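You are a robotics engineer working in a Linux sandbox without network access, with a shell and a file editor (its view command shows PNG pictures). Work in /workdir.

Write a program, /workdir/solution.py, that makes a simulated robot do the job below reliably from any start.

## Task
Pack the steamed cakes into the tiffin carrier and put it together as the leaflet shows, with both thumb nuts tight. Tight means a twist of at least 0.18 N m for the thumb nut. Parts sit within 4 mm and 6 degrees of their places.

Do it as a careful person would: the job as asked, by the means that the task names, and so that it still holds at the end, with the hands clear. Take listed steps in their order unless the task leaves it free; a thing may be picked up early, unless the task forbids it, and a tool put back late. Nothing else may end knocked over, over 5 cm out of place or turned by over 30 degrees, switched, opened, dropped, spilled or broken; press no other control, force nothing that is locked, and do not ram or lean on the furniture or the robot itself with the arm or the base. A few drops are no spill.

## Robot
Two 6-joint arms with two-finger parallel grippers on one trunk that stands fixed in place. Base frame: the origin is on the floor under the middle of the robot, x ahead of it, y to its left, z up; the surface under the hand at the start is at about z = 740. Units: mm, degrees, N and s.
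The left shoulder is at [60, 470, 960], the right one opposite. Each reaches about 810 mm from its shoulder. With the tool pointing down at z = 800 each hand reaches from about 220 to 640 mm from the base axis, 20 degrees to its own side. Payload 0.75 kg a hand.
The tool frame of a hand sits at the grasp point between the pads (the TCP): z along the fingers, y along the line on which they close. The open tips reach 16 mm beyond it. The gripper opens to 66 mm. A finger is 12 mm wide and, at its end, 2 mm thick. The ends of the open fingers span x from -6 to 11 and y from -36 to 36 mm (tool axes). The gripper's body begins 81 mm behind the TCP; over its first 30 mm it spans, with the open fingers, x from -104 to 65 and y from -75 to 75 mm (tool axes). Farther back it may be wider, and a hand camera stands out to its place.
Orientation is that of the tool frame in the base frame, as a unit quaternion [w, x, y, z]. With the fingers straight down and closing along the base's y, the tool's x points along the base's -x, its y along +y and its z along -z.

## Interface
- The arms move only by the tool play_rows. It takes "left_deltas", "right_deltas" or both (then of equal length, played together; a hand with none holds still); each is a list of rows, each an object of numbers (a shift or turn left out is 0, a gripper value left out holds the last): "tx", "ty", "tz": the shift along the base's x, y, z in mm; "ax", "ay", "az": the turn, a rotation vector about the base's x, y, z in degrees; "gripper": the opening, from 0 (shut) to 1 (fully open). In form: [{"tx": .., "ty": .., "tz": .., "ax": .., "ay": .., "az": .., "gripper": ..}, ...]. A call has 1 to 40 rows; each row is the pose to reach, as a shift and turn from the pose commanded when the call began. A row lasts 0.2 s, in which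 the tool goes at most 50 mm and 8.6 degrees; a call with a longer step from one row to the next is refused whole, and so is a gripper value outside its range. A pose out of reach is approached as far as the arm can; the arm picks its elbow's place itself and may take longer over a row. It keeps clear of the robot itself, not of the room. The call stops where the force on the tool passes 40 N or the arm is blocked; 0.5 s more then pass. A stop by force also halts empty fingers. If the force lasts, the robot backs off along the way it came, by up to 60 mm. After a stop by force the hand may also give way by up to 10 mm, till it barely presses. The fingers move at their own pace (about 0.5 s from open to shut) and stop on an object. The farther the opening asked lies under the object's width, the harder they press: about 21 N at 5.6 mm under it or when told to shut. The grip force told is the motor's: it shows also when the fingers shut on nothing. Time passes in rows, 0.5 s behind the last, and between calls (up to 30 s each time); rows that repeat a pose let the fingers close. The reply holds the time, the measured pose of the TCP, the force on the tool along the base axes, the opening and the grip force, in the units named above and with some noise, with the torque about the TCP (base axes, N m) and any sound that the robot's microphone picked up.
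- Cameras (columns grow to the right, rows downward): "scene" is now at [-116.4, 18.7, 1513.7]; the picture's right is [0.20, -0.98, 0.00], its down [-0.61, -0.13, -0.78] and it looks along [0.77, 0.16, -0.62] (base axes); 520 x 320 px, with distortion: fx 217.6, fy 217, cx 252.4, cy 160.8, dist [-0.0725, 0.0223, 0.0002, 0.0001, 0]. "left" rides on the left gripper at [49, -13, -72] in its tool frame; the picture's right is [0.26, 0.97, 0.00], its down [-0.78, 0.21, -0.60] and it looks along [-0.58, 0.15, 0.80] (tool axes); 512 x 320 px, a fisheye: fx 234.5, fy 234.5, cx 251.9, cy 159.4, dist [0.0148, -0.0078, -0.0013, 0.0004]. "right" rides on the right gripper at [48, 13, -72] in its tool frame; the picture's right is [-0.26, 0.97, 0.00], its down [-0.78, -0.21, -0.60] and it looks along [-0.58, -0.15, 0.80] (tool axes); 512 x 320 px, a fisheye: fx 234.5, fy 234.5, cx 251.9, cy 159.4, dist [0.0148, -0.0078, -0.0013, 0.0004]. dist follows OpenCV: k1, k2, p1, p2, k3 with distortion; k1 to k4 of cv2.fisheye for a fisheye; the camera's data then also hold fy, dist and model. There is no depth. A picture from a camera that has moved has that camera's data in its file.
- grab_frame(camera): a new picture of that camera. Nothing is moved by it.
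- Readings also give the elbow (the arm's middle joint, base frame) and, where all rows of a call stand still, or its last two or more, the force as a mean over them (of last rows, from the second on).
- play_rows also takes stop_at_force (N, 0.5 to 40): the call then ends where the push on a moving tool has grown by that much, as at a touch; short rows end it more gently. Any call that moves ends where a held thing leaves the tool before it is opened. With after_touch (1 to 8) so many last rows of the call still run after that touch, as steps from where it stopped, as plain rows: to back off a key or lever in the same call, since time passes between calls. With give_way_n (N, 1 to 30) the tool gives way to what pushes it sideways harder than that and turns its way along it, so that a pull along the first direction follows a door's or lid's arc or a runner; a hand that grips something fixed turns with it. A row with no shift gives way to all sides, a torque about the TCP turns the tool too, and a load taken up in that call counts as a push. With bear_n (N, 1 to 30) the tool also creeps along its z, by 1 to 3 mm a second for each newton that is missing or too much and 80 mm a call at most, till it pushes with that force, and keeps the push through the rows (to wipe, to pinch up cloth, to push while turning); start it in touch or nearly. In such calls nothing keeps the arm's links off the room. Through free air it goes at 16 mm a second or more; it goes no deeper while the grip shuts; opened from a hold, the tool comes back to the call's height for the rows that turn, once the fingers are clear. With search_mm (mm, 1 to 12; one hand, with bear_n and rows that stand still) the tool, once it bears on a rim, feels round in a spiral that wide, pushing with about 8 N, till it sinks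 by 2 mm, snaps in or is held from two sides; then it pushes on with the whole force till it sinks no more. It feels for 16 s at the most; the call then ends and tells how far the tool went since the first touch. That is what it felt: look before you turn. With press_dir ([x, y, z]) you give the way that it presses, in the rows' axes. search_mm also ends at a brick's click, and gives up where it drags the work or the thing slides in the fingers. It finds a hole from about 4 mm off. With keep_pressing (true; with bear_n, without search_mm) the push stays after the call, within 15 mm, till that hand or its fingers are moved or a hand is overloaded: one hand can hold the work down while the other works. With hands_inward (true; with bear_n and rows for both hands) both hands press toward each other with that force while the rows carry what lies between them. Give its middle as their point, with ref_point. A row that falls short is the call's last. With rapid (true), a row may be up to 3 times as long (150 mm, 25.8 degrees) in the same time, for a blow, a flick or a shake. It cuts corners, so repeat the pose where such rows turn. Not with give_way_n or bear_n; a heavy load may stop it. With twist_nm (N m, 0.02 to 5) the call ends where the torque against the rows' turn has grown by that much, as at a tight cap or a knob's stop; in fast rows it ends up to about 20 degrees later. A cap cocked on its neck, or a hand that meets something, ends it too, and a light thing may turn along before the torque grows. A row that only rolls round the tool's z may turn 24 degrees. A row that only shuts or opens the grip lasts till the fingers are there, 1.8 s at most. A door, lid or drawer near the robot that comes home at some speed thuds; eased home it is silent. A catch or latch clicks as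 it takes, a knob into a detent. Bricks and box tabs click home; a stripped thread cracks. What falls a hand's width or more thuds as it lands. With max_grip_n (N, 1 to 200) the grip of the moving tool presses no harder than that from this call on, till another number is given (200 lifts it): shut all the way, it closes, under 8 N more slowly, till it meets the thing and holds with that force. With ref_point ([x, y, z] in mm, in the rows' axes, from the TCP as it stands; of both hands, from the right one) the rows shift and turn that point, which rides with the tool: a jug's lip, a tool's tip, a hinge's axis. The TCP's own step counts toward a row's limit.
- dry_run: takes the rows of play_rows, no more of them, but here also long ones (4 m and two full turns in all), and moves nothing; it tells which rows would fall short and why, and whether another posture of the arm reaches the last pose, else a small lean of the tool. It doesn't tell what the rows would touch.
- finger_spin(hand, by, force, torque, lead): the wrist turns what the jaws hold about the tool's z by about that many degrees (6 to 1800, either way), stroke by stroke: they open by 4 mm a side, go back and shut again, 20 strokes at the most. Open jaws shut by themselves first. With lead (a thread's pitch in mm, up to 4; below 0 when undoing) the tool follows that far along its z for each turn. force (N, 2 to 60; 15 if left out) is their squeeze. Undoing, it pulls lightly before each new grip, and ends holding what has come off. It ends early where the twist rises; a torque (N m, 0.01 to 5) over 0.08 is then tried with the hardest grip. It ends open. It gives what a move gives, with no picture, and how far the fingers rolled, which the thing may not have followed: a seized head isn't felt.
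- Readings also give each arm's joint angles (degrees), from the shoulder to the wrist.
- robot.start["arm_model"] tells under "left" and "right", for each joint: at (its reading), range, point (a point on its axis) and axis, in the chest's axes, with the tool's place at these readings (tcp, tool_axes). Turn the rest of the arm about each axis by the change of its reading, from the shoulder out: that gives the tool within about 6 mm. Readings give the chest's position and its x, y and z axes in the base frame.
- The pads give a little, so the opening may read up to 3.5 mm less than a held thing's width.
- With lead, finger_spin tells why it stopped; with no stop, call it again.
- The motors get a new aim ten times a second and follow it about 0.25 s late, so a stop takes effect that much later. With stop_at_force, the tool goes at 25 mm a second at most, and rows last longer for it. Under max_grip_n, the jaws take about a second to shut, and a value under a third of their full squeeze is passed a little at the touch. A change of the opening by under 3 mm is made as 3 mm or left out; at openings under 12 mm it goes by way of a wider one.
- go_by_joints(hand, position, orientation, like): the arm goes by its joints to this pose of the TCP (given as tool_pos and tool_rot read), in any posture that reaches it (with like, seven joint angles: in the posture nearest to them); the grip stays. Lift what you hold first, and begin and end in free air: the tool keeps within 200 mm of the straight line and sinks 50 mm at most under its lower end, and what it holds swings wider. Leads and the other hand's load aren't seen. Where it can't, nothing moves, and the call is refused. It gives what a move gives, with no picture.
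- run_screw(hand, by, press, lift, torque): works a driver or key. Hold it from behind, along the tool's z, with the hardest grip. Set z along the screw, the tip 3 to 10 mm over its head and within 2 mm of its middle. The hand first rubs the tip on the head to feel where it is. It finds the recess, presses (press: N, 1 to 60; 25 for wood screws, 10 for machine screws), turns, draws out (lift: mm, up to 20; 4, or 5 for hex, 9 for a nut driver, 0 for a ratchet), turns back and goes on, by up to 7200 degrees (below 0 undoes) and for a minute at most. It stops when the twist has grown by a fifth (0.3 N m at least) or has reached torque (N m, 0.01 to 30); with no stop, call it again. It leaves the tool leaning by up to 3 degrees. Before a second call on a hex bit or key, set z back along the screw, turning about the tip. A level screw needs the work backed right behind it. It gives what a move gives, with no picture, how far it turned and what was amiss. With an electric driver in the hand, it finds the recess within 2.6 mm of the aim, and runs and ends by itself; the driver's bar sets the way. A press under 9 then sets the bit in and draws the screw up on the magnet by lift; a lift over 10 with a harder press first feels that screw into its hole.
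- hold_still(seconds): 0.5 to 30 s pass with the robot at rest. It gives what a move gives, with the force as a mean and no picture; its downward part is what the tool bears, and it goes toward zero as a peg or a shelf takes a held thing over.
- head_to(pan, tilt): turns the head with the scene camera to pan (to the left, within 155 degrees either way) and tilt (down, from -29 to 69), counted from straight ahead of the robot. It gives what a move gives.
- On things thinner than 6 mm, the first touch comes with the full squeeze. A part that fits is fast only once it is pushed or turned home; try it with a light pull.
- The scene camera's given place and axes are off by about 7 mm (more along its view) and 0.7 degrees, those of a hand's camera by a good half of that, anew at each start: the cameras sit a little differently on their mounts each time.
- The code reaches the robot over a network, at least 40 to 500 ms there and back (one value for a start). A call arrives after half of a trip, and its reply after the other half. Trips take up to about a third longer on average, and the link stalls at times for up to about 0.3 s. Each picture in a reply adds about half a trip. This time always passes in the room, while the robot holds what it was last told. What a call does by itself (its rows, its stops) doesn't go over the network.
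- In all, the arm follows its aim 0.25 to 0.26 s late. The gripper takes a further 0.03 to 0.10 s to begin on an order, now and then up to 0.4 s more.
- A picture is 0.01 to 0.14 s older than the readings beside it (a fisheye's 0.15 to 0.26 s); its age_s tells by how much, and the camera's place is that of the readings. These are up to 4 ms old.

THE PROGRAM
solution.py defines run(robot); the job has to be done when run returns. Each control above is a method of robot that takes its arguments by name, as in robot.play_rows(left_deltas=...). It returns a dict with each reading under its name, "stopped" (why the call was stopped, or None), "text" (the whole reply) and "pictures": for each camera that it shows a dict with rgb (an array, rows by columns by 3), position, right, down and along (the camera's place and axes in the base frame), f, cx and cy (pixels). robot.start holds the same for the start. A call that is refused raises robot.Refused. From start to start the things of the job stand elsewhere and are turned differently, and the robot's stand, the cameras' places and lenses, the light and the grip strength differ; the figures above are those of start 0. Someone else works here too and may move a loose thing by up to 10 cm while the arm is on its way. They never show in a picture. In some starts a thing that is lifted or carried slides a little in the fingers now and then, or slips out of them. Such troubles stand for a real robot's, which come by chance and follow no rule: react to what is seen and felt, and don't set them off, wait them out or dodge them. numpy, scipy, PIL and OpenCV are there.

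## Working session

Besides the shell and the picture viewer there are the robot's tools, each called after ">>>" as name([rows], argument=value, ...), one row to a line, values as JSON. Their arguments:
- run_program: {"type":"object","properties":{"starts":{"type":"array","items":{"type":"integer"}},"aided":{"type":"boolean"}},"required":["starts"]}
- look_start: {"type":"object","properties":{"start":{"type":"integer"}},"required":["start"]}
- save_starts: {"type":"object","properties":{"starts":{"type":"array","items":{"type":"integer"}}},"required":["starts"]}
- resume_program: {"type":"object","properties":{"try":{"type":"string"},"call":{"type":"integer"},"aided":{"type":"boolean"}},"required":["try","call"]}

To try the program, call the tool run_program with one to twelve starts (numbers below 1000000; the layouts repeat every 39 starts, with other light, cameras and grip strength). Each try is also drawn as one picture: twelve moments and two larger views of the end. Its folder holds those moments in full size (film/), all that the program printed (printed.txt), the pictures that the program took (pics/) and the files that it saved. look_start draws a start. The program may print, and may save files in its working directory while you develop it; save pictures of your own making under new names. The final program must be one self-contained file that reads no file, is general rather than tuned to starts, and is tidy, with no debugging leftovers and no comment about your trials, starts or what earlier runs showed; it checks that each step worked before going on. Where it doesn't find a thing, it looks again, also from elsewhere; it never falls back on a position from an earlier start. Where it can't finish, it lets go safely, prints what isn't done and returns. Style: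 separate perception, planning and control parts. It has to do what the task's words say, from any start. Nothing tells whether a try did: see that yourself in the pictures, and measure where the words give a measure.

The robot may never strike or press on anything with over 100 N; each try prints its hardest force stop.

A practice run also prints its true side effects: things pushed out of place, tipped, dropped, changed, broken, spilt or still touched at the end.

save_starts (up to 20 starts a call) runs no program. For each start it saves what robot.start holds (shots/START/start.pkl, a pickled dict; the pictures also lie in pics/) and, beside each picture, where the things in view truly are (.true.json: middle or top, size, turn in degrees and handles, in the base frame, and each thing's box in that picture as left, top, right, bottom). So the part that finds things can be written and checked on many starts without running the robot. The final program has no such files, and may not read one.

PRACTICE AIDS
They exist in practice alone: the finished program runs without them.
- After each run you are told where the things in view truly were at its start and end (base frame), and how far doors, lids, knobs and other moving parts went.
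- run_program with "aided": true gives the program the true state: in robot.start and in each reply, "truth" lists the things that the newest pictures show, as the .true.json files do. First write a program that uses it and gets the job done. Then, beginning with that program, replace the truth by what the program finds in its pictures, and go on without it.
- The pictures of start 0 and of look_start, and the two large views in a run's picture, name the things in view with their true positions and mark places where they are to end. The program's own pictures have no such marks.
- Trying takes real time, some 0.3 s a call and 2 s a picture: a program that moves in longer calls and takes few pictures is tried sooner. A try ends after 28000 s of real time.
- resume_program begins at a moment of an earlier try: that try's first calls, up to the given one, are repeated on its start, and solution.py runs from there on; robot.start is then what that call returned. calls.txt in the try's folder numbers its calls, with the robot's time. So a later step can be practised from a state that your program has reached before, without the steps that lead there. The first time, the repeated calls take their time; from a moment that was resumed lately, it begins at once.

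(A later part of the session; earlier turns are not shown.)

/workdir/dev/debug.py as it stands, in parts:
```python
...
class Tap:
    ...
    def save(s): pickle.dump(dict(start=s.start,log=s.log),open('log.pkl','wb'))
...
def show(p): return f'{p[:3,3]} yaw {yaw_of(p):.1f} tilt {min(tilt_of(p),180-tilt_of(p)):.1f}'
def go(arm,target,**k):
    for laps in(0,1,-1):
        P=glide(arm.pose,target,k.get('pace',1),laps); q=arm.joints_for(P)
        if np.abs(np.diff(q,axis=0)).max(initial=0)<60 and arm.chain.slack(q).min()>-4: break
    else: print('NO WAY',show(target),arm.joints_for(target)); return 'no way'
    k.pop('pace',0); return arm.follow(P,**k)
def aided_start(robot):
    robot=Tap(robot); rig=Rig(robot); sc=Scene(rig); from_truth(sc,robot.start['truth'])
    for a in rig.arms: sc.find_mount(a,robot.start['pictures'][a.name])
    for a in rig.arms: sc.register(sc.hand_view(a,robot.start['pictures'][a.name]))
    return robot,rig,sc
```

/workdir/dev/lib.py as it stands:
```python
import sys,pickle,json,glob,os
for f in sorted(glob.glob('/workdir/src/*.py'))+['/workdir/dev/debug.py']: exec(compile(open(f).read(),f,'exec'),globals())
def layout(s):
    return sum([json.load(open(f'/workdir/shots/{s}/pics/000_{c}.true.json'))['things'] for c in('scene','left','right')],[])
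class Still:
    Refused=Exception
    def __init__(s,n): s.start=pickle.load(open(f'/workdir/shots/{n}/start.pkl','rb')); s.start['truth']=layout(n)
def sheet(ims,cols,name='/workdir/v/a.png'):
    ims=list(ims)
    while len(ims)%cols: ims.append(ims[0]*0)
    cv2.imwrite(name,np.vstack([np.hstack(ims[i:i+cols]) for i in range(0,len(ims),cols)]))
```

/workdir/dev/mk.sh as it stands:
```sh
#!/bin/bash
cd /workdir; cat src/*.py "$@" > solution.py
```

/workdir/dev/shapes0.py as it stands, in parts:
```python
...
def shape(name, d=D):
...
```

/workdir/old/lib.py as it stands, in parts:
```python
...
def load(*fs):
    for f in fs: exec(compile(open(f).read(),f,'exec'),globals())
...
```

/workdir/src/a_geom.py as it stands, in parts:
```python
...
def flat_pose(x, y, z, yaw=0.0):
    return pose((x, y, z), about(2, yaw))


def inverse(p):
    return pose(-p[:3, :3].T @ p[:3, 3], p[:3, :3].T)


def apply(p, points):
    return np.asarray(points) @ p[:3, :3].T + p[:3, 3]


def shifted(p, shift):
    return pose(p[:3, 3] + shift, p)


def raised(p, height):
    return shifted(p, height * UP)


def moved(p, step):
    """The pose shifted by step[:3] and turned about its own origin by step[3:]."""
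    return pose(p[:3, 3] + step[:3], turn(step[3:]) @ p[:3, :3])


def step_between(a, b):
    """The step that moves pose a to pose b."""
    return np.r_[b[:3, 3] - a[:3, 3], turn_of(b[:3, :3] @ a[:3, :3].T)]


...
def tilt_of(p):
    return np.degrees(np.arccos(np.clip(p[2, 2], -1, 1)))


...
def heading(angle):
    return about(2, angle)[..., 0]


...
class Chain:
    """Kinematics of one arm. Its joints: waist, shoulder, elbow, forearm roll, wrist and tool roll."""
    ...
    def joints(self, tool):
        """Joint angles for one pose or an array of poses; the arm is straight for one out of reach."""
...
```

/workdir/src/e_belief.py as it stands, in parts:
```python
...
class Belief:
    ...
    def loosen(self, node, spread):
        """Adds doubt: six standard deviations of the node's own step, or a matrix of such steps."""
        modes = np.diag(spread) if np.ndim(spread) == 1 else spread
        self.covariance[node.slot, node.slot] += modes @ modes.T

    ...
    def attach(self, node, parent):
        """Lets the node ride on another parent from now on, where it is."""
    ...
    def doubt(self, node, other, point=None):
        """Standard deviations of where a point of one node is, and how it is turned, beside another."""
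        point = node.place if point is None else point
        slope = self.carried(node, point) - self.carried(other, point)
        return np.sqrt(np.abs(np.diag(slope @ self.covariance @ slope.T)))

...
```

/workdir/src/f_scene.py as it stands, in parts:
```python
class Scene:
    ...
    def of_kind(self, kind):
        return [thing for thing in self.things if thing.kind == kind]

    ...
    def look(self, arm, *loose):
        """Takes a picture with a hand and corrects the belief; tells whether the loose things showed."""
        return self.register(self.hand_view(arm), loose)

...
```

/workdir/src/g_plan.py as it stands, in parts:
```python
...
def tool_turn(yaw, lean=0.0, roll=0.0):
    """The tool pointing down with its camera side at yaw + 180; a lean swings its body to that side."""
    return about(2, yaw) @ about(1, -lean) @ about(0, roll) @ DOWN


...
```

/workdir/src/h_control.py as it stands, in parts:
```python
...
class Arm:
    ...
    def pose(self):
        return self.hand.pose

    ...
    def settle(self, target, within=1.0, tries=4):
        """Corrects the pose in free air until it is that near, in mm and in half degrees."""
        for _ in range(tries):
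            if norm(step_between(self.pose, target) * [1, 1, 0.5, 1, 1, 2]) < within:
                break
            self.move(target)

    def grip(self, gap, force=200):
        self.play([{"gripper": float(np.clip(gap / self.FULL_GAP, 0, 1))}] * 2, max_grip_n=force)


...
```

```bash
cd /workdir; cat > dev/x2.py <<'E'
def back(p,d): return p@pose((0,0,-d))
def run(robot):
    robot,rig,sc=aided_start(robot); L,R=rig.arms
    try: body(robot,rig,sc,L,R)
    finally: robot.save()
def body(robot,rig,sc,L,R):
    fr=sc.of_kind('frame')[0]; pan=sc.of_kind('green pan')[0]
    go(R,pose((300,-300,1000),tool_turn(0)))
    for p,y,l in(((330,330,1000),0,0),((400,480,950),20,-10),((420,400,1000),-100,-10),((430,450,980),-142,-20)):
        t=pose(p,tool_turn(y,l)); go(L,t); print('err',step_between(t,L.pose)); sc.look(L); print(L.linkage.local,step_between(np.eye(4),L.hand.local))
    gam=38
    G=flat_pose(0,0,0,180)@pose(PAN_WALL*heading(gam)+[0,0,42],tool_turn(gam+90,-30))
    go(L,raised(pan.pose@G,70),gap=30); sc.belief.loosen(pan,[3,3,0,0,0,3]); sc.look(L,pan); print(show(pan.pose))
    go(L,raised(pan.pose@G,35)); L.settle(raised(pan.pose@G,35)); sc.look(L,pan);print(show(pan.pose))
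    t=pan.pose@G; go(L,t,pace=.4); print('err',step_between(t,L.pose)); L.settle(t); print('err',step_between(t,L.pose))
    L.grip(0); print('gap',L.gap,rig.reply['left_grip_force'])
    sc.belief.attach(pan,L.hand); l0=pan.local
    for dz in(0,30,100):
        if dz: go(L,raised(L.pose,dz),pace=.5)
        sc.belief.loosen(pan,[1.5,1.5,1.5,2,2,2]); sc.look(L,pan); print('in hand',step_between(l0,pan.local),show(pan.pose),L.gap)
    def tool_for(p): return p@inverse(pan.local)
    def goal(z,off=(0,0)): return fr.pose@flat_pose(*off,z-46,0)
    go(L,shifted(L.pose,[-60,0,1000-L.pose[2,3]])); 
    go(L,tool_for(goal(ROD_TOP+56)))
    sc.belief.loosen(pan,[.5,.5,.5,1,1,1]); sc.look(L,pan); print('in hand',step_between(l0,pan.local))
    def report():
        rel=inverse(fr.pose)@pan.pose
        print('holes',apply(rel,[[-SPAN,0,46],[SPAN,0,46]])-[[-SPAN,0,ROD_TOP],[SPAN,0,ROD_TOP]],[sc.belief.doubt(pan,fr,apply(pan.pose,[s*SPAN,0,46]))[:3] for s in SIDES],show(fr.pose),rig.reply['left_ft_force'])
    for z,off in((25,(0,0)),(8,(0,0)),(4,(0,0))):
        t=tool_for(goal(ROD_TOP+z,off)); go(L,t,pace=.5); print('err',step_between(t,L.pose)); L.settle(t,.6,6); print('err',step_between(t,L.pose))
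        sc.belief.loosen(pan,[.1,.1,.1,.2,.2,.2]); sc.look(L,pan); report()
    t=tool_for(goal(ROD_TOP+3)); L.settle(t,.5,6); report()
    for z in(-2,-8,-30,-70,-110,-126):
        go(L,tool_for(goal(ROD_TOP+z)),pace=.3); sc.belief.loosen(pan,[.5,.5,.5,1,1,1]);sc.belief.loosen(fr,[.5,.5,0,0,0,.3]); sc.look(L,pan); report(); print('in hand',step_between(l0,pan.local))
        if tilt_of(pan.pose)>4: break
    L.grip(20); go(L,raised(L.pose,40),pace=.5); sc.belief.attach(pan,fr); sc.belief.loosen(pan,[2,2,2,2,2,2]); sc.look(L,pan); report()
E
dev/mk.sh dev/debug.py dev/x2.py
```

```text
(no output)
```

>>> run_program(starts=[14], aided=true)

```text
start 14: the program ran to its end; ended at 87 s after 67 calls; force stops 0; side effects: none; picture: runs/008_start14/film.png
truly, at the start (base frame, mm): tiffin frame middle [500.0, 285.0, 842.0], turned -90.0 degrees; green tiffin pan middle [525.0, 503.0, 774.0], turned -90.0 degrees; green steamed cake middle [438.0, 718.0, 764.0], turned 109.0 degrees; green steamed cake middle [429.0, -130.0, 768.0], turned 22.0 degrees; yellow tiffin pan middle [525.0, 67.0, 774.0], turned -90.0 degrees; brown steamed cake middle [466.0, 630.0, 768.0], turned 176.0 degrees; brown steamed cake middle [554.0, -115.0, 768.0], turned -143.0 degrees; pink tiffin pan middle [367.0, 503.0, 774.0], turned -90.0 degrees; pink steamed cake middle [544.0, 688.0, 768.0], turned -64.0 degrees; pink steamed cake middle [360.0, -80.0, 768.0], turned -90.0 degrees; tiffin cover middle [367.0, 67.0, 760.0], turned -90.0 degrees; carrying handle middle [387.0, 285.0, 778.0], turned -90.0 degrees; thumb nut middle [288.0, 370.0, 756.0], turned -135.0 degrees; thumb nut middle [311.0, 219.0, 756.0], turned 51.0 degrees; black work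 board middle [445.0, 285.0, 744.0], turned -90.0 degrees; leaflet middle [743.0, 376.0, 873.0], turned -89.0 degrees
truly, at the end (base frame, mm): tiffin frame middle [500.0, 285.0, 842.0], turned -90.0 degrees; green tiffin pan middle [499.0, 285.0, 790.0], turned -90.0 degrees; green steamed cake middle [438.0, 718.0, 764.0], turned 109.0 degrees; green steamed cake middle [429.0, -130.0, 768.0], turned 22.0 degrees; yellow tiffin pan middle [525.0, 67.0, 774.0], turned -90.0 degrees; brown steamed cake middle [466.0, 630.0, 768.0], turned 176.0 degrees; brown steamed cake middle [554.0, -115.0, 768.0], turned -143.0 degrees; pink tiffin pan middle [367.0, 503.0, 774.0], turned -90.0 degrees; pink steamed cake middle [544.0, 688.0, 768.0], turned -64.0 degrees; pink steamed cake middle [360.0, -80.0, 768.0], turned -90.0 degrees; tiffin cover middle [367.0, 67.0, 760.0], turned -90.0 degrees; carrying handle middle [387.0, 285.0, 778.0], turned -90.0 degrees; thumb nut middle [288.0, 370.0, 756.0], turned -135.0 degrees; thumb nut middle [311.0, 219.0, 756.0], turned 51.0 degrees; black work board middle [445.0, 285.0, 744.0], turned -90.0 degrees; leaflet middle [743.0, 376.0, 873.0], turned -89.0 degrees
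n', 687, 0.88)] BAD [('handle', 22, 0.18)]
holes [[-0.4  0.2  7.8]
 [-0.4  0.2  7.8]] [array([0.3, 0.2, 0.5]), array([0.4, 0.2, 0.6])] [500.6 285.  749. ] yaw -90.0 tilt 0.0 [-1.5, 0.8, -0.2]
err [-0.5  0.7 -0.8  0.1 -0.1  0.2]
err [ 0.9 -0.6  0.6 -0.  -0.  -0.2]
  [46] look 0.3s [('green pan', 690, 0.89)] BAD [('handle', 27, 0.26)]
holes [[-0.   1.3  4.6]
 [-0.   1.   4.7]] [array([0.3, 0.2, 0.4]), array([0.4, 0.2, 0.5])] [500.6 285.  749. ] yaw -90.0 tilt 0.0 [0.6, 1.0, -0.8]
holes [[-0.7 -0.8  2.2]
 [-0.7 -0.7  1.8]] [array([0.4, 0.3, 0.5]), array([0.5, 0.3, 0.5])] [500.6 285.  749. ] yaw -90.0 tilt 0.0 [0.6, -0.8, -2.8]
  [54] look 0.4s [('green pan', 692, 0.88)] BAD [('handle', 30, 0.33)]
holes [[-0.4  0.6  1.9]
 [-0.4  0.6  2. ]] [array([0.4, 0.2, 0.4]), array([0.7, 0.2, 0.4])] [500.6 285.1 749. ] yaw -90.0 tilt 0.0 [-1.0, 0.5, -0.9]
in hand [ 1.4 -0.6 -2.5 -1.9  0.1 -2. ]
  [56] look 0.4s [('green pan', 683, 0.88)] BAD [('handle', 39, 0.44)]
holes [[ 0.2  0.2 -8.9]
 [ 0.2  0.2 -8. ]] [array([0.3, 0.2, 0.4]), array([0.4, 0.2, 0.3])] [500.7 285.3 749. ] yaw -89.9 tilt 0.0 [1.8, -0.5, -0.9]
in hand [ 1.4 -0.5 -2.5 -1.9  0.  -2. ]
  [58] look 0.3s [('green pan', 678, 0.88)] BAD [('handle', 52, 0.46)]
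holes [[ -0.1  -0.4 -30.7]
 [ -0.1  -0.4 -30.9]] [array([0.2, 0.2, 0.4]), array([0.2, 0.2, 0.3])] [500.8 285.3 749. ] yaw -90.0 tilt 0.0 [-0.7, 0.8, -2.2]
in hand [ 1.4 -0.5 -2.5 -2.   0.1 -2. ]
  [60] look 0.4s [('green pan', 679, 0.86)] BAD [('yellow pan', 95, 0.53), ('handle', 74, 0.41)]
holes [[ -0.9  -0.6 -69. ]
 [ -0.9  -0.6 -69.7]] [array([0.3, 0.2, 0.4]), array([0.2, 0.2, 0.3])] [500.5 285.1 749. ] yaw -90.0 tilt 0.0 [-1.3, 1.3, 0.1]
in hand [ 1.4 -0.5 -2.4 -2.   0.1 -2. ]
  [62] look 0.3s [('green pan', 676, 0.86)] BAD [('handle', 52, 0.48), ('nut', 46, 0.5)]
holes [[  -0.3    0.2 -110.2]
 [  -0.3    0.1 -110.4]] [array([0.2, 0.1, 0.3]), array([0.2, 0.1, 0.2])] [500.6 284.7 749. ] yaw -89.9 tilt 0.0 [1.7, -1.3, -2.4]
in hand [ 1.4 -0.5 -2.5 -1.9  0.1 -2. ]
  [64] look 0.4s [('green pan', 681, 0.86)] BAD [('handle', 37, 0.41)]
holes [[   0.3   -0.7 -124.6]
 [   0.3   -1.1 -124. ]] [array([0.2, 0.1, 0.3]), array([0.2, 0.1, 0.2])] [500.6 284.8 749. ] yaw -89.9 tilt 0.0 [-1.5, -0.2, -1.3]
in hand [ 1.4 -0.5 -2.4 -2.   0.1 -2. ]
  [67] look 0.3s [('green pan', 674, 0.2)] BAD [('green pan', 674, 0.2)]
holes [[  1.5  -0.9 -88.7]
 [  1.5  -1.3 -87.9]] [array([3.7, 2.6, 3.3]), array([3.7, 2.6, 3.3])] [500.6 284.7 749. ] yaw -90.0 tilt 0.0 [2.3, -1.9, -3.1]
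```

```bash
cd /workdir; cat runs/008*/printed.txt; ls runs/008*
```

```text
  [0] look 0.4s [] 
  [0] look 0.3s [] 
err [ 1.8 -0.4 -0.4  0.1 -0.2 -0.1]
  [3] look 0.2s [] 
[-0.2 -1.1  0.9  1.1 -1.3 -0.1] [ 0.3 -0.1 -0.6  0.  -0.  -0. ]
err [-4.6 -2.2 -3.  -0.2  0.5  0.1]
  [5] look 0.2s [] 
[-0.3 -1.   1.   1.1 -1.4 -0.1] [-0.3  0.8  0.3 -0.   0.  -0. ]
err [ 1.9  2.3 -0.  -0.9  2.2 -0.1]
  [7] look 0.5s [] BAD [('green cake', 42, 0.43)]
[-0.5 -0.9  0.9  1.3 -1.2 -0.3] [-0.   0.6 -0.  -0.1 -0.2 -0.1]
err [ 0.1  0.5  1.4 -1.2  0.1 -0.2]
  [9] look 0.2s [] 
[-0.5 -0.9  0.8  1.3 -1.2 -0.3] [ 0.3  0.6 -0.3 -0.1 -0.2 -0. ]
  [11] look 0.3s [('green pan', 561, 0.89)] 
[525.2 503.3 749. ] yaw -90.0 tilt 0.0
  [14] look 0.2s [('green pan', 681, 0.81)] 
[525.3 503.3 749. ] yaw -90.0 tilt 0.0
err [ 1.6 -1.   1.1  0.1 -0.6 -0.2]
err [-0.5 -0.4 -1.   0.2  0.1 -0.1]
gap 3.2 31.6
  [20] look 0.3s [('green pan', 681, 0.88)] 
in hand [ 0.8 -0.9 -2.1 -1.6  0.1 -1.4] [524.6 504.9 750.9] yaw -89.4 tilt 2.0 3.2
  [22] look 0.3s [('green pan', 683, 0.89)] 
in hand [ 0.9 -0.8 -2.3 -1.6  0.  -1.6] [522.8 505.8 778.2] yaw -89.1 tilt 1.6 3.2
  [24] look 0.3s [('green pan', 687, 0.89)] BAD [('pink cake', 51, 0.55)]
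in hand [ 1.1 -0.8 -2.4 -1.6  0.1 -1.7] [523.8 505.3 878.6] yaw -89.1 tilt 1.7 3.2
  [27] look 0.4s [('green pan', 688, 0.87)] BAD [('handle', 12, 0.0)]
in hand [ 1.2 -0.7 -2.5 -1.8  0.1 -1.7]
err [ 1.7  0.9  1.5 -0.2 -0.7 -0.1]
err [-2.5  1.  -0.4  0.1  0.3  0.1]
  [35] look 0.3s [('green pan', 688, 0.88)] BAD [('handle', 16, 0.12)]
holes [[-1.6 -2.2 24.7]
 [-1.6 -1.4 24.7]] [array([0.3, 0.3, 0.6]), array([0.4, 0.3, 0.6])] [500.6 285.  749. ] yaw -90.0 tilt 0.0 [-2.0, 0.8, -3.6]
err [ 1.3 -1.3  4.2 -0.5 -0.6 -0.1]
err [-0.2 -0.2 -0.1 -0.1  0.  -0.1]
  [38] look 0.3s [('green pan', 687, 0.88)] BAD [('handle', 22, 0.18)]
holes [[-0.4  0.2  7.8]
 [-0.4  0.2  7.8]] [array([0.3, 0.2, 0.5]), array([0.4, 0.2, 0.6])] [500.6 285.  749. ] yaw -90.0 tilt 0.0 [-1.5, 0.8, -0.2]
err [-0.5  0.7 -0.8  0.1 -0.1  0.2]
err [ 0.9 -0.6  0.6 -0.  -0.  -0.2]
  [46] look 0.3s [('green pan', 690, 0.89)] BAD [('handle', 27, 0.26)]
holes [[-0.   1.3  4.6]
 [-0.   1.   4.7]] [array([0.3, 0.2, 0.4]), array([0.4, 0.2, 0.5])] [500.6 285.  749. ] yaw -90.0 tilt 0.0 [0.6, 1.0, -0.8]
holes [[-0.7 -0.8  2.2]
 [-0.7 -0.7  1.8]] [array([0.4, 0.3, 0.5]), array([0.5, 0.3, 0.5])] [500.6 285.  749. ] yaw -90.0 tilt 0.0 [0.6, -0.8, -2.8]
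  [54] look 0.4s [('green pan', 692, 0.88)] BAD [('handle', 30, 0.33)]
holes [[-0.4  0.6  1.9]
 [-0.4  0.6  2. ]] [array([0.4, 0.2, 0.4]), array([0.7, 0.2, 0.4])] [500.6 285.1 749. ] yaw -90.0 tilt 0.0 [-1.0, 0.5, -0.9]
in hand [ 1.4 -0.6 -2.5 -1.9  0.1 -2. ]
  [56] look 0.4s [('green pan', 683, 0.88)] BAD [('handle', 39, 0.44)]
holes [[ 0.2  0.2 -8.9]
 [ 0.2  0.2 -8. ]] [array([0.3, 0.2, 0.4]), array([0.4, 0.2, 0.3])] [500.7 285.3 749. ] yaw -89.9 tilt 0.0 [1.8, -0.5, -0.9]
in hand [ 1.4 -0.5 -2.5 -1.9  0.  -2. ]
  [58] look 0.3s [('green pan', 678, 0.88)] BAD [('handle', 52, 0.46)]
holes [[ -0.1  -0.4 -30.7]
 [ -0.1  -0.4 -30.9]] [array([0.2, 0.2, 0.4]), array([0.2, 0.2, 0.3])] [500.8 285.3 749. ] yaw -90.0 tilt 0.0 [-0.7, 0.8, -2.2]
in hand [ 1.4 -0.5 -2.5 -2.   0.1 -2. ]
  [60] look 0.4s [('green pan', 679, 0.86)] BAD [('yellow pan', 95, 0.53), ('handle', 74, 0.41)]
holes [[ -0.9  -0.6 -69. ]
 [ -0.9  -0.6 -69.7]] [array([0.3, 0.2, 0.4]), array([0.2, 0.2, 0.3])] [500.5 285.1 749. ] yaw -90.0 tilt 0.0 [-1.3, 1.3, 0.1]
in hand [ 1.4 -0.5 -2.4 -2.   0.1 -2. ]
  [62] look 0.3s [('green pan', 676, 0.86)] BAD [('handle', 52, 0.48), ('nut', 46, 0.5)]
holes [[  -0.3    0.2 -110.2]
 [  -0.3    0.1 -110.4]] [array([0.2, 0.1, 0.3]), array([0.2, 0.1, 0.2])] [500.6 284.7 749. ] yaw -89.9 tilt 0.0 [1.7, -1.3, -2.4]
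in hand [ 1.4 -0.5 -2.5 -1.9  0.1 -2. ]
  [64] look 0.4s [('green pan', 681, 0.86)] BAD [('handle', 37, 0.41)]
holes [[   0.3   -0.7 -124.6]
 [   0.3   -1.1 -124. ]] [array([0.2, 0.1, 0.3]), array([0.2, 0.1, 0.2])] [500.6 284.8 749. ] yaw -89.9 tilt 0.0 [-1.5, -0.2, -1.3]
in hand [ 1.4 -0.5 -2.4 -2.   0.1 -2. ]
  [67] look 0.3s [('green pan', 674, 0.2)] BAD [('green pan', 674, 0.2)]
holes [[  1.5  -0.9 -88.7]
 [  1.5  -1.3 -87.9]] [array([3.7, 2.6, 3.3]), array([3.7, 2.6, 3.3])] [500.6 284.7 749. ] yaw -90.0 tilt 0.0 [2.3, -1.9, -3.1]
calls.txt
film
film.png
log.pkl
o0000.jpg
o0003.jpg
o0005.jpg
o0007.jpg
o0009.jpg
o0011.jpg
o0014.jpg
o0020.jpg
o0022.jpg
o0024.jpg
o0027.jpg
o0035.jpg
o0038.jpg
o0046.jpg
o0054.jpg
o0056.jpg
o0058.jpg
o0060.jpg
o0062.jpg
o0064.jpg
o0067.jpg
pics
printed.txt
solution.py
```

```bash
cd /workdir; cat > dev/om.py <<'E'
import sys,cv2,numpy as np,glob
# om.py run cols scale numbers... : overlays (o) or raw pictures (p prefix)
d=glob.glob(f'/workdir/runs/{int(sys.argv[1]):03d}_*')[0]; cols=int(sys.argv[2]); s=float(sys.argv[3]); ims=[]
for n in sys.argv[4:]:
    f=glob.glob(f'{d}/pics/{int(n[1:]):03d}_*.png')[0] if n[0]=='p' else f'{d}/o{int(n):04d}.jpg'
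    im=cv2.imread(f); im=cv2.resize(im,(int(512*s),int(320*s)),interpolation=cv2.INTER_AREA if im.shape[1]>512*s else cv2.INTER_CUBIC)
    cv2.putText(im,n,(5,18),0,0.6,(0,0,255),2); ims.append(im)
while len(ims)%cols: ims.append(np.zeros_like(ims[0]))
cv2.imwrite('/workdir/v/a.png',np.vstack([np.hstack(ims[i:i+cols]) for i in range(0,len(ims),cols)]))
E
python dev/om.py 8 2 1.7 14 35 46 p46 58 64
```

```text
(no output)
```

View /workdir/v/a.png

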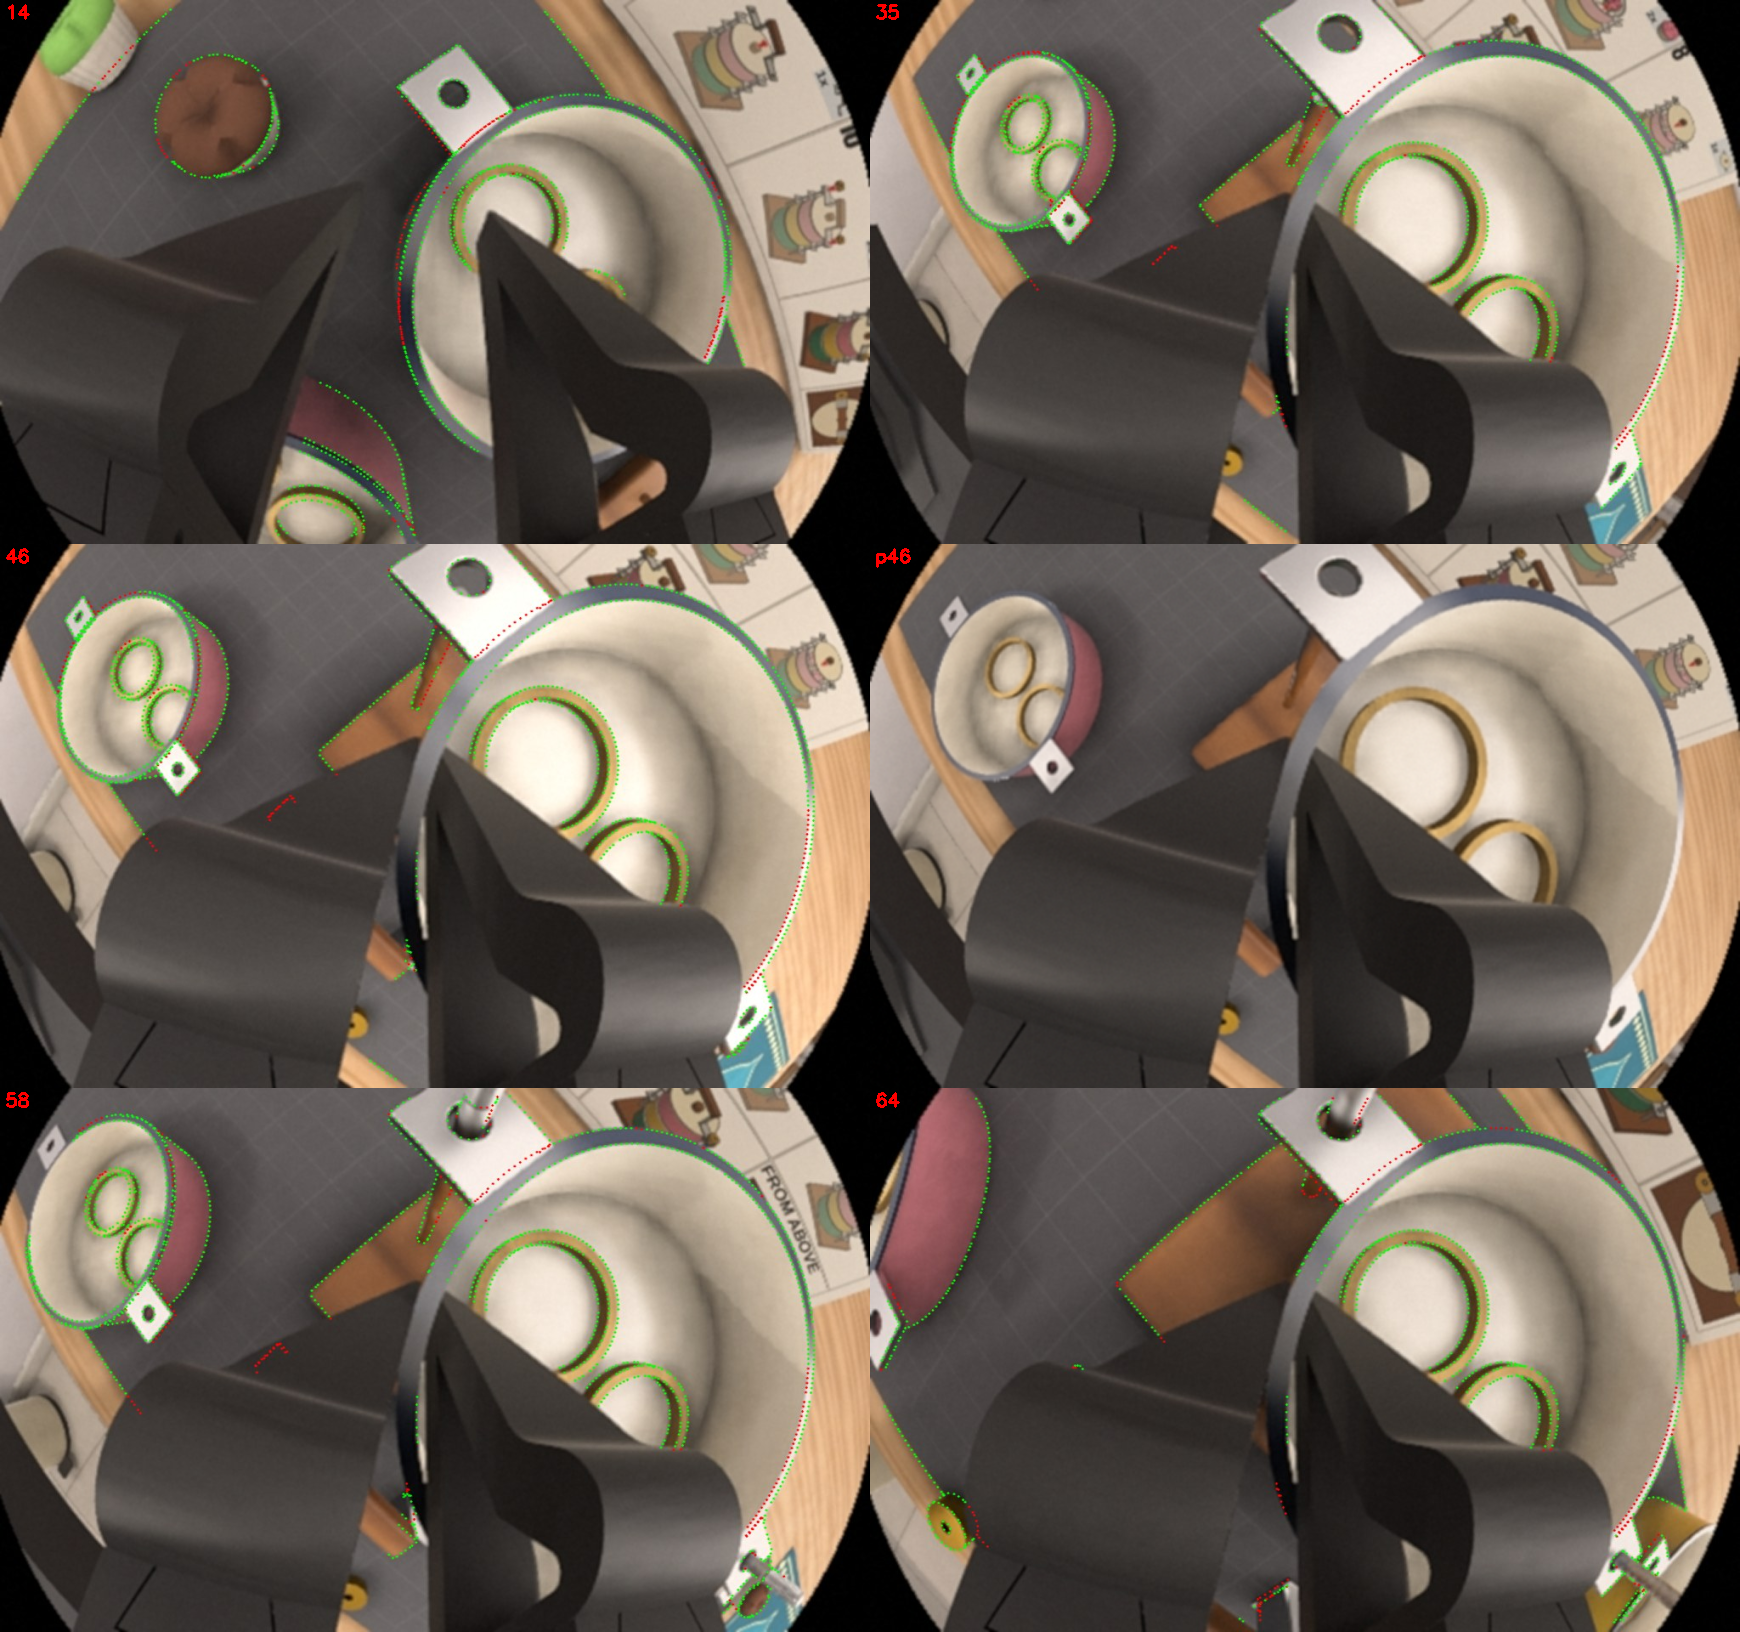

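View /workdir/runs/008_start14/film.png

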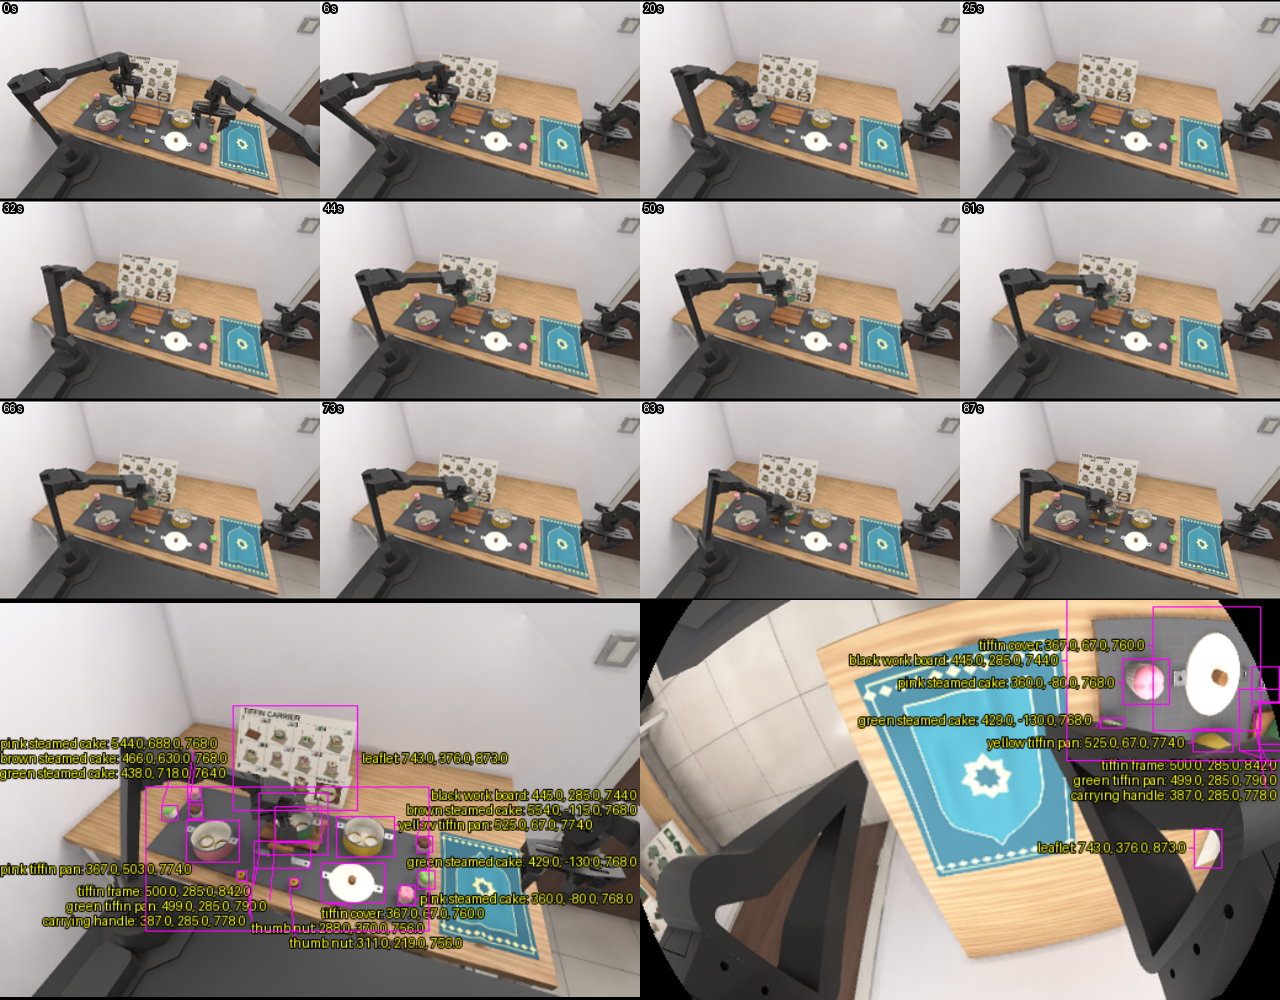

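```bash
cd /workdir; cat > dev/jr.py <<'E'
import sys; sys.path.insert(0,'dev')
from lib import *
np.set_printoptions(precision=2,formatter={'float':lambda x:f'{x:5.2f}'})
d=pickle.load(open(glob.glob(f'runs/{int(sys.argv[1]):03d}_*/log.pkl')[0],'rb')); ch=Chain([60,470,960])
def rd(r):
    w,*x=r['left_tool_rot']; return pose(r['left_tool_pos'],Rotation.from_quat([*x,w]).as_matrix())
last=d['start']; aim=raised(rd(last),8)
for i,(k,a,r) in enumerate(d['log'],1):
    if k=='grab_frame': continue
    if 'left_deltas' in a:
        rows=[np.array([w.get(c,0) for c in('tx','ty','tz','ax','ay','az')]) for w in a['left_deltas']]
        q0=ch.joints(aim); pk=ch.joints(moved(aim,rows[-2] if len(rows)>1 else rows[-1])); aim=moved(aim,rows[-1]); q1=ch.joints(aim)
        dm=ch.joints(rd(r))-ch.joints(rd(last))
        if np.abs(q1-q0).max()<3: print(i,'cmd',q1-q0,'push',pk-q1,'got',dm,'lag',ch.joints(rd(r))-q1)
        else: print(i,'big',np.round(q1).astype(int),' '*60,'push',pk-q1,'lag',ch.joints(rd(r))-q1)
    last=r
E
python dev/jr.py 8
```

```text
2 big [ 28  -8 110  -1  80  28]                                                              push [ 0.25 -0.40  0.33 -0.15 -0.15  0.20] lag [ 0.01  0.59  1.02 -0.16 -1.74  0.02]
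4 big [ -3   7 103   2  82  16]                                                              push [-0.25  0.40 -0.32  0.15  0.14 -0.20] lag [ 0.35  0.42  1.71  0.16 -1.78  0.33]
6 big [ 16   4  96 -11  83 -83]                                                              push [ 0.25 -0.38 -0.36 -0.14 -0.15 -0.21] lag [-0.46  1.49  0.15  1.15  0.16 -0.60]
8 big [  11   -5  112  -18   60 -124]                                                              push [-0.26 -0.40  0.32 -0.13 -0.14 -0.23] lag [-0.26  1.62 -0.35  0.77  0.76 -0.45]
10 big [  -3   13  120  -42   27 -111]                                                              push [-0.25  0.40 -0.09 -0.19 -0.15  0.24] lag [ 0.05  1.32 -0.63  2.64  1.16 -2.60]
12 big [ -3  18 120 -53  23 -99]                                                              push [ 0.25  0.38  0.35 -0.18 -0.14  0.24] lag [-0.11  0.88  0.02  2.73  0.60 -2.48]
13 cmd [ 0.10  0.55 -1.02  1.44  0.58 -1.81] push [ 0.24  0.40 -0.32  0.17  0.14 -0.22] got [ 0.04  0.71 -1.12  1.86  0.60 -2.16] lag [-0.18  1.04 -0.08  3.16  0.63 -2.84]
15 big [ -3  24 120 -66  20 -85]                                                              push [ 0.25  0.38  0.35 -0.18 -0.15  0.23] lag [-0.10  1.13 -0.39  3.30  0.29 -3.14]
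16 cmd [-0.13  0.08 -0.08  1.57  0.27 -1.58] push [-0.25  0.40 -0.32  0.16  0.14 -0.21] got [-0.02  0.34 -0.34  2.91  0.75 -2.55] lag [ 0.01  1.40 -0.66  4.64  0.77 -4.12]
17 cmd [-0.12 -0.23  0.25 -1.60 -0.44  1.24] push [-0.25 -0.40  0.32 -0.17 -0.14  0.23] got [-0.01  0.01  0.02 -2.11 -0.62  1.58] lag [ 0.13  1.64 -0.88  4.13  0.60 -3.77]
18 cmd [-0.10 -0.26  0.23  0.72  0.15 -0.56] push [-0.25 -0.40  0.32  0.22  0.15 -0.27] got [ 0.02 -0.13  0.34  0.03  0.21  0.04] lag [ 0.25  1.76 -0.78  3.44  0.66 -3.17]
19 cmd [ 0.00  0.00  0.00  0.00  0.00  0.00] push [ 0.00  0.00  0.00  0.00  0.00  0.00] got [-0.12 -0.04 -0.06  1.58 -0.01 -1.77] lag [ 0.13  1.72 -0.84  5.02  0.64 -4.94]
21 big [ -3  18 120 -53  23 -99]                                                              push [-0.00 -0.37 -0.35  0.18  0.14 -0.23] lag [ 0.09  1.96 -0.60  3.54  1.15 -3.46]
23 big [  -3    6  114  -31   37 -124]                                                              push [-0.00 -0.37 -0.36  0.16  0.14 -0.21] lag [ 0.10  1.80 -0.08  1.11  1.35 -0.82]
25 big [  -4  -11  117  -24   50 -135]                                                              push [-0.25 -0.40  0.32  0.16  0.16 -0.21] lag [ 0.05  1.98 -0.16  0.62  1.03 -0.53]
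26 big [ 33   7  99 -35  68 -99]                                                              push [ 0.25  0.40 -0.32 -0.15  0.15  0.20] lag [-0.20  1.57 -0.01  1.60  0.59 -0.93]
28 big [ 32   9 103 -36  62 -96]                                                              push [-0.25  0.37  0.36 -0.15 -0.15  0.21] lag [-0.41  1.61 -0.30  1.44  0.25 -1.04]
29 cmd [ 0.18  0.26 -0.19  0.35  0.60 -0.21] push [ 0.25  0.39 -0.32  0.15  0.14 -0.20] got [ 0.06  0.13 -0.04  0.22  0.57 -0.06] lag [-0.53  1.48 -0.16  1.31  0.23 -0.89]
30 cmd [ 0.11  0.14 -0.15  0.13  0.01 -0.14] push [ 0.25  0.39 -0.32  0.15  0.11 -0.20] got [-0.04  0.29 -0.27  0.40  0.44 -0.60] lag [-0.68  1.63 -0.28  1.58  0.65 -1.35]
31 cmd [ 0.15 -0.13  0.11 -0.30 -0.41  0.48] push [ 0.25 -0.39  0.32 -0.16 -0.14  0.20] got [ 0.31 -0.04  0.06 -0.47 -0.57  0.57] lag [-0.52  1.73 -0.33  1.41  0.49 -1.25]
32 cmd [-0.15 -0.11  0.05  0.20  0.17 -0.12] push [-0.25 -0.40  0.30  0.16  0.16 -0.21] got [-0.06 -0.04  0.04  0.25  0.37 -0.05] lag [-0.43  1.79 -0.34  1.46  0.69 -1.19]
33 cmd [-0.10 -0.06  0.01 -0.06 -0.21 -0.06] push [-0.25 -0.39  0.05 -0.14 -0.16 -0.21] got [ 0.05  0.05 -0.03 -0.40 -0.43  0.17] lag [-0.29  1.91 -0.38  1.11  0.47 -0.96]
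34 cmd [-0.14 -0.12  0.03  0.36  0.23 -0.24] push [-0.25 -0.40  0.20  0.16  0.16 -0.21] got [-0.12 -0.40  0.46  0.49  0.37 -0.24] lag [-0.26  1.63  0.05  1.24  0.61 -0.95]
36 cmd [ 0.09  1.44  1.65 -1.36 -2.91  2.13] push [ 0.25  0.37  0.36 -0.15 -0.15  0.20] got [-0.00  1.18  1.05 -1.05 -2.76  1.74] lag [-0.35  1.37 -0.55  1.55  0.77 -1.34]
37 cmd [-0.00  0.42  0.24 -0.09  0.17  0.08] push [-0.01  0.38  0.35 -0.15  0.16  0.19] got [ 0.00  0.39  0.29 -0.03  0.07 -0.05] lag [-0.35  1.34 -0.49  1.61  0.66 -1.47]
39 cmd [ 0.11  0.28  0.46 -0.40 -0.62  0.69] push [ 0.25  0.38  0.35 -0.15 -0.15  0.20] got [ 0.01  0.43  0.46 -0.51 -0.49  0.91] lag [-0.44  1.48 -0.49  1.50  0.79 -1.24]
40 cmd [-0.03 -0.01 -0.19  0.21 -0.01 -0.40] push [-0.17 -0.06 -0.34  0.15  0.03 -0.20] got [-0.06  0.00 -0.21  0.36 -0.23 -0.65] lag [-0.47  1.50 -0.52  1.65  0.57 -1.50]
41 cmd [ 0.03 -0.01  0.02 -0.17  0.24  0.26] push [ 0.19 -0.07  0.13 -0.15  0.16  0.19] got [ 0.07  0.02  0.03 -0.20  0.09  0.31] lag [-0.44  1.53 -0.51  1.62  0.42 -1.44]
42 cmd [-0.03 -0.04 -0.01  0.04  0.15 -0.06] push [-0.21 -0.21 -0.05  0.16  0.15 -0.21] got [-0.02 -0.05  0.18 -0.28  0.09  0.29] lag [-0.42  1.51 -0.32  1.30  0.36 -1.10]
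43 cmd [-0.02  0.02 -0.19  0.33  0.05 -0.34] push [-0.12  0.10 -0.33  0.15  0.14 -0.20] got [-0.06  0.00 -0.06  0.25  0.22 -0.18] lag [-0.45  1.50 -0.19  1.22  0.52 -0.94]
44 cmd [ 0.03  0.02 -0.13  0.07 -0.17 -0.15] push [ 0.23  0.08 -0.33  0.15 -0.16 -0.19] got [ 0.05  0.04 -0.32  0.43  0.07 -0.53] lag [-0.44  1.53 -0.38  1.58  0.77 -1.32]
45 cmd [-0.01 -0.03  0.20 -0.37 -0.23  0.39] push [-0.06 -0.17  0.33 -0.16 -0.14  0.20] got [-0.03  0.01  0.02 -0.32 -0.30  0.11] lag [-0.45  1.56 -0.56  1.63  0.70 -1.59]
47 cmd [ 0.12  0.01  0.32 -0.10 -0.12  0.39] push [ 0.25  0.08  0.34 -0.15 -0.14  0.20] got [ 0.05 -0.01  0.44 -0.21 -0.09  0.83] lag [-0.52  1.54 -0.43  1.52  0.72 -1.16]
48 cmd [-0.04  0.06 -0.23  0.13  0.09 -0.53] push [-0.22  0.36 -0.32  0.16  0.14 -0.20] got [-0.00 -0.05  0.07 -0.01 -0.11 -0.33] lag [-0.47  1.44 -0.14  1.37  0.52 -0.97]
49 cmd [-0.04  0.11 -0.30  0.13  0.22 -0.18] push [-0.22  0.39 -0.32  0.16  0.14 -0.20] got [-0.01 -0.02 -0.08  0.11  0.25 -0.05] lag [-0.45  1.31  0.09  1.36  0.55 -0.83]
50 cmd [-0.03  0.13 -0.22  0.02 -0.03 -0.13] push [-0.14  0.40 -0.32  0.10 -0.16 -0.19] got [-0.01  0.37 -0.63  0.08  0.11 -0.52] lag [-0.43  1.55 -0.32  1.42  0.70 -1.23]
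51 cmd [-0.01 -0.24  0.40 -0.07 -0.12  0.40] push [-0.10 -0.39  0.32 -0.16 -0.14  0.20] got [ 0.03  0.02  0.30 -0.06 -0.28  0.49] lag [-0.38  1.81 -0.42  1.43  0.54 -1.14]
52 cmd [-0.05 -0.25  0.09  0.01  0.15 -0.11] push [-0.25 -0.40  0.32  0.04  0.16 -0.22] got [-0.03 -0.26  0.29 -0.11  0.16 -0.01] lag [-0.36  1.80 -0.21  1.31  0.55 -1.04]
53 cmd [-0.02  0.42  0.29 -0.20 -0.75  0.52] push [-0.10  0.37  0.36 -0.15 -0.15  0.20] got [-0.04 -0.01  0.16 -0.09 -0.64  0.23] lag [-0.38  1.37 -0.33  1.42  0.66 -1.33]
55 cmd [ 0.06  0.87  0.79 -0.41 -1.14  0.99] push [ 0.25  0.38  0.35 -0.15 -0.15  0.20] got [ 0.01  0.94  0.79 -0.27 -1.41  1.09] lag [-0.43  1.45 -0.33  1.56  0.40 -1.24]
57 cmd [ 0.11  2.07  1.71 -1.81 -2.71  2.84] push [ 0.25  0.38  0.35 -0.15 -0.15  0.20] got [ 0.13  2.12  1.64 -1.75 -2.74  2.66] lag [-0.42  1.51 -0.41  1.63  0.37 -1.42]
59 big [ 33  18 110 -43  50 -84]                                                              push [-0.17  0.38  0.35 -0.15 -0.15  0.21] lag [-0.39  1.43 -0.54  1.79  0.56 -1.77]
61 big [ 33  24 111 -47  45 -78]                                                              push [-0.25  0.38  0.35 -0.15 -0.15  0.21] lag [-0.39  1.59 -0.75  1.83  0.47 -2.00]
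63 cmd [ 0.00  2.16  0.24 -1.60 -1.63  2.35] push [ 0.00  0.38  0.35 -0.15 -0.15  0.21] got [ 0.02  1.71  0.52 -1.38 -1.89  2.15] lag [-0.37  1.14 -0.47  2.06  0.21 -2.20]
65 cmd [ 0.00  0.00  0.00  0.00  0.00  0.00] push [ 0.00  0.00  0.00  0.00  0.00  0.00] got [ 0.02  0.04 -0.06  0.01  0.07  0.13] lag [-0.35  1.18 -0.53  2.07  0.28 -2.07]
66 big [ 33  20 110 -43  48 -82]                                                              push [-0.00 -0.38 -0.35  0.15  0.15 -0.21] lag [-0.39  1.85 -0.63  1.96  0.27 -1.87]
```

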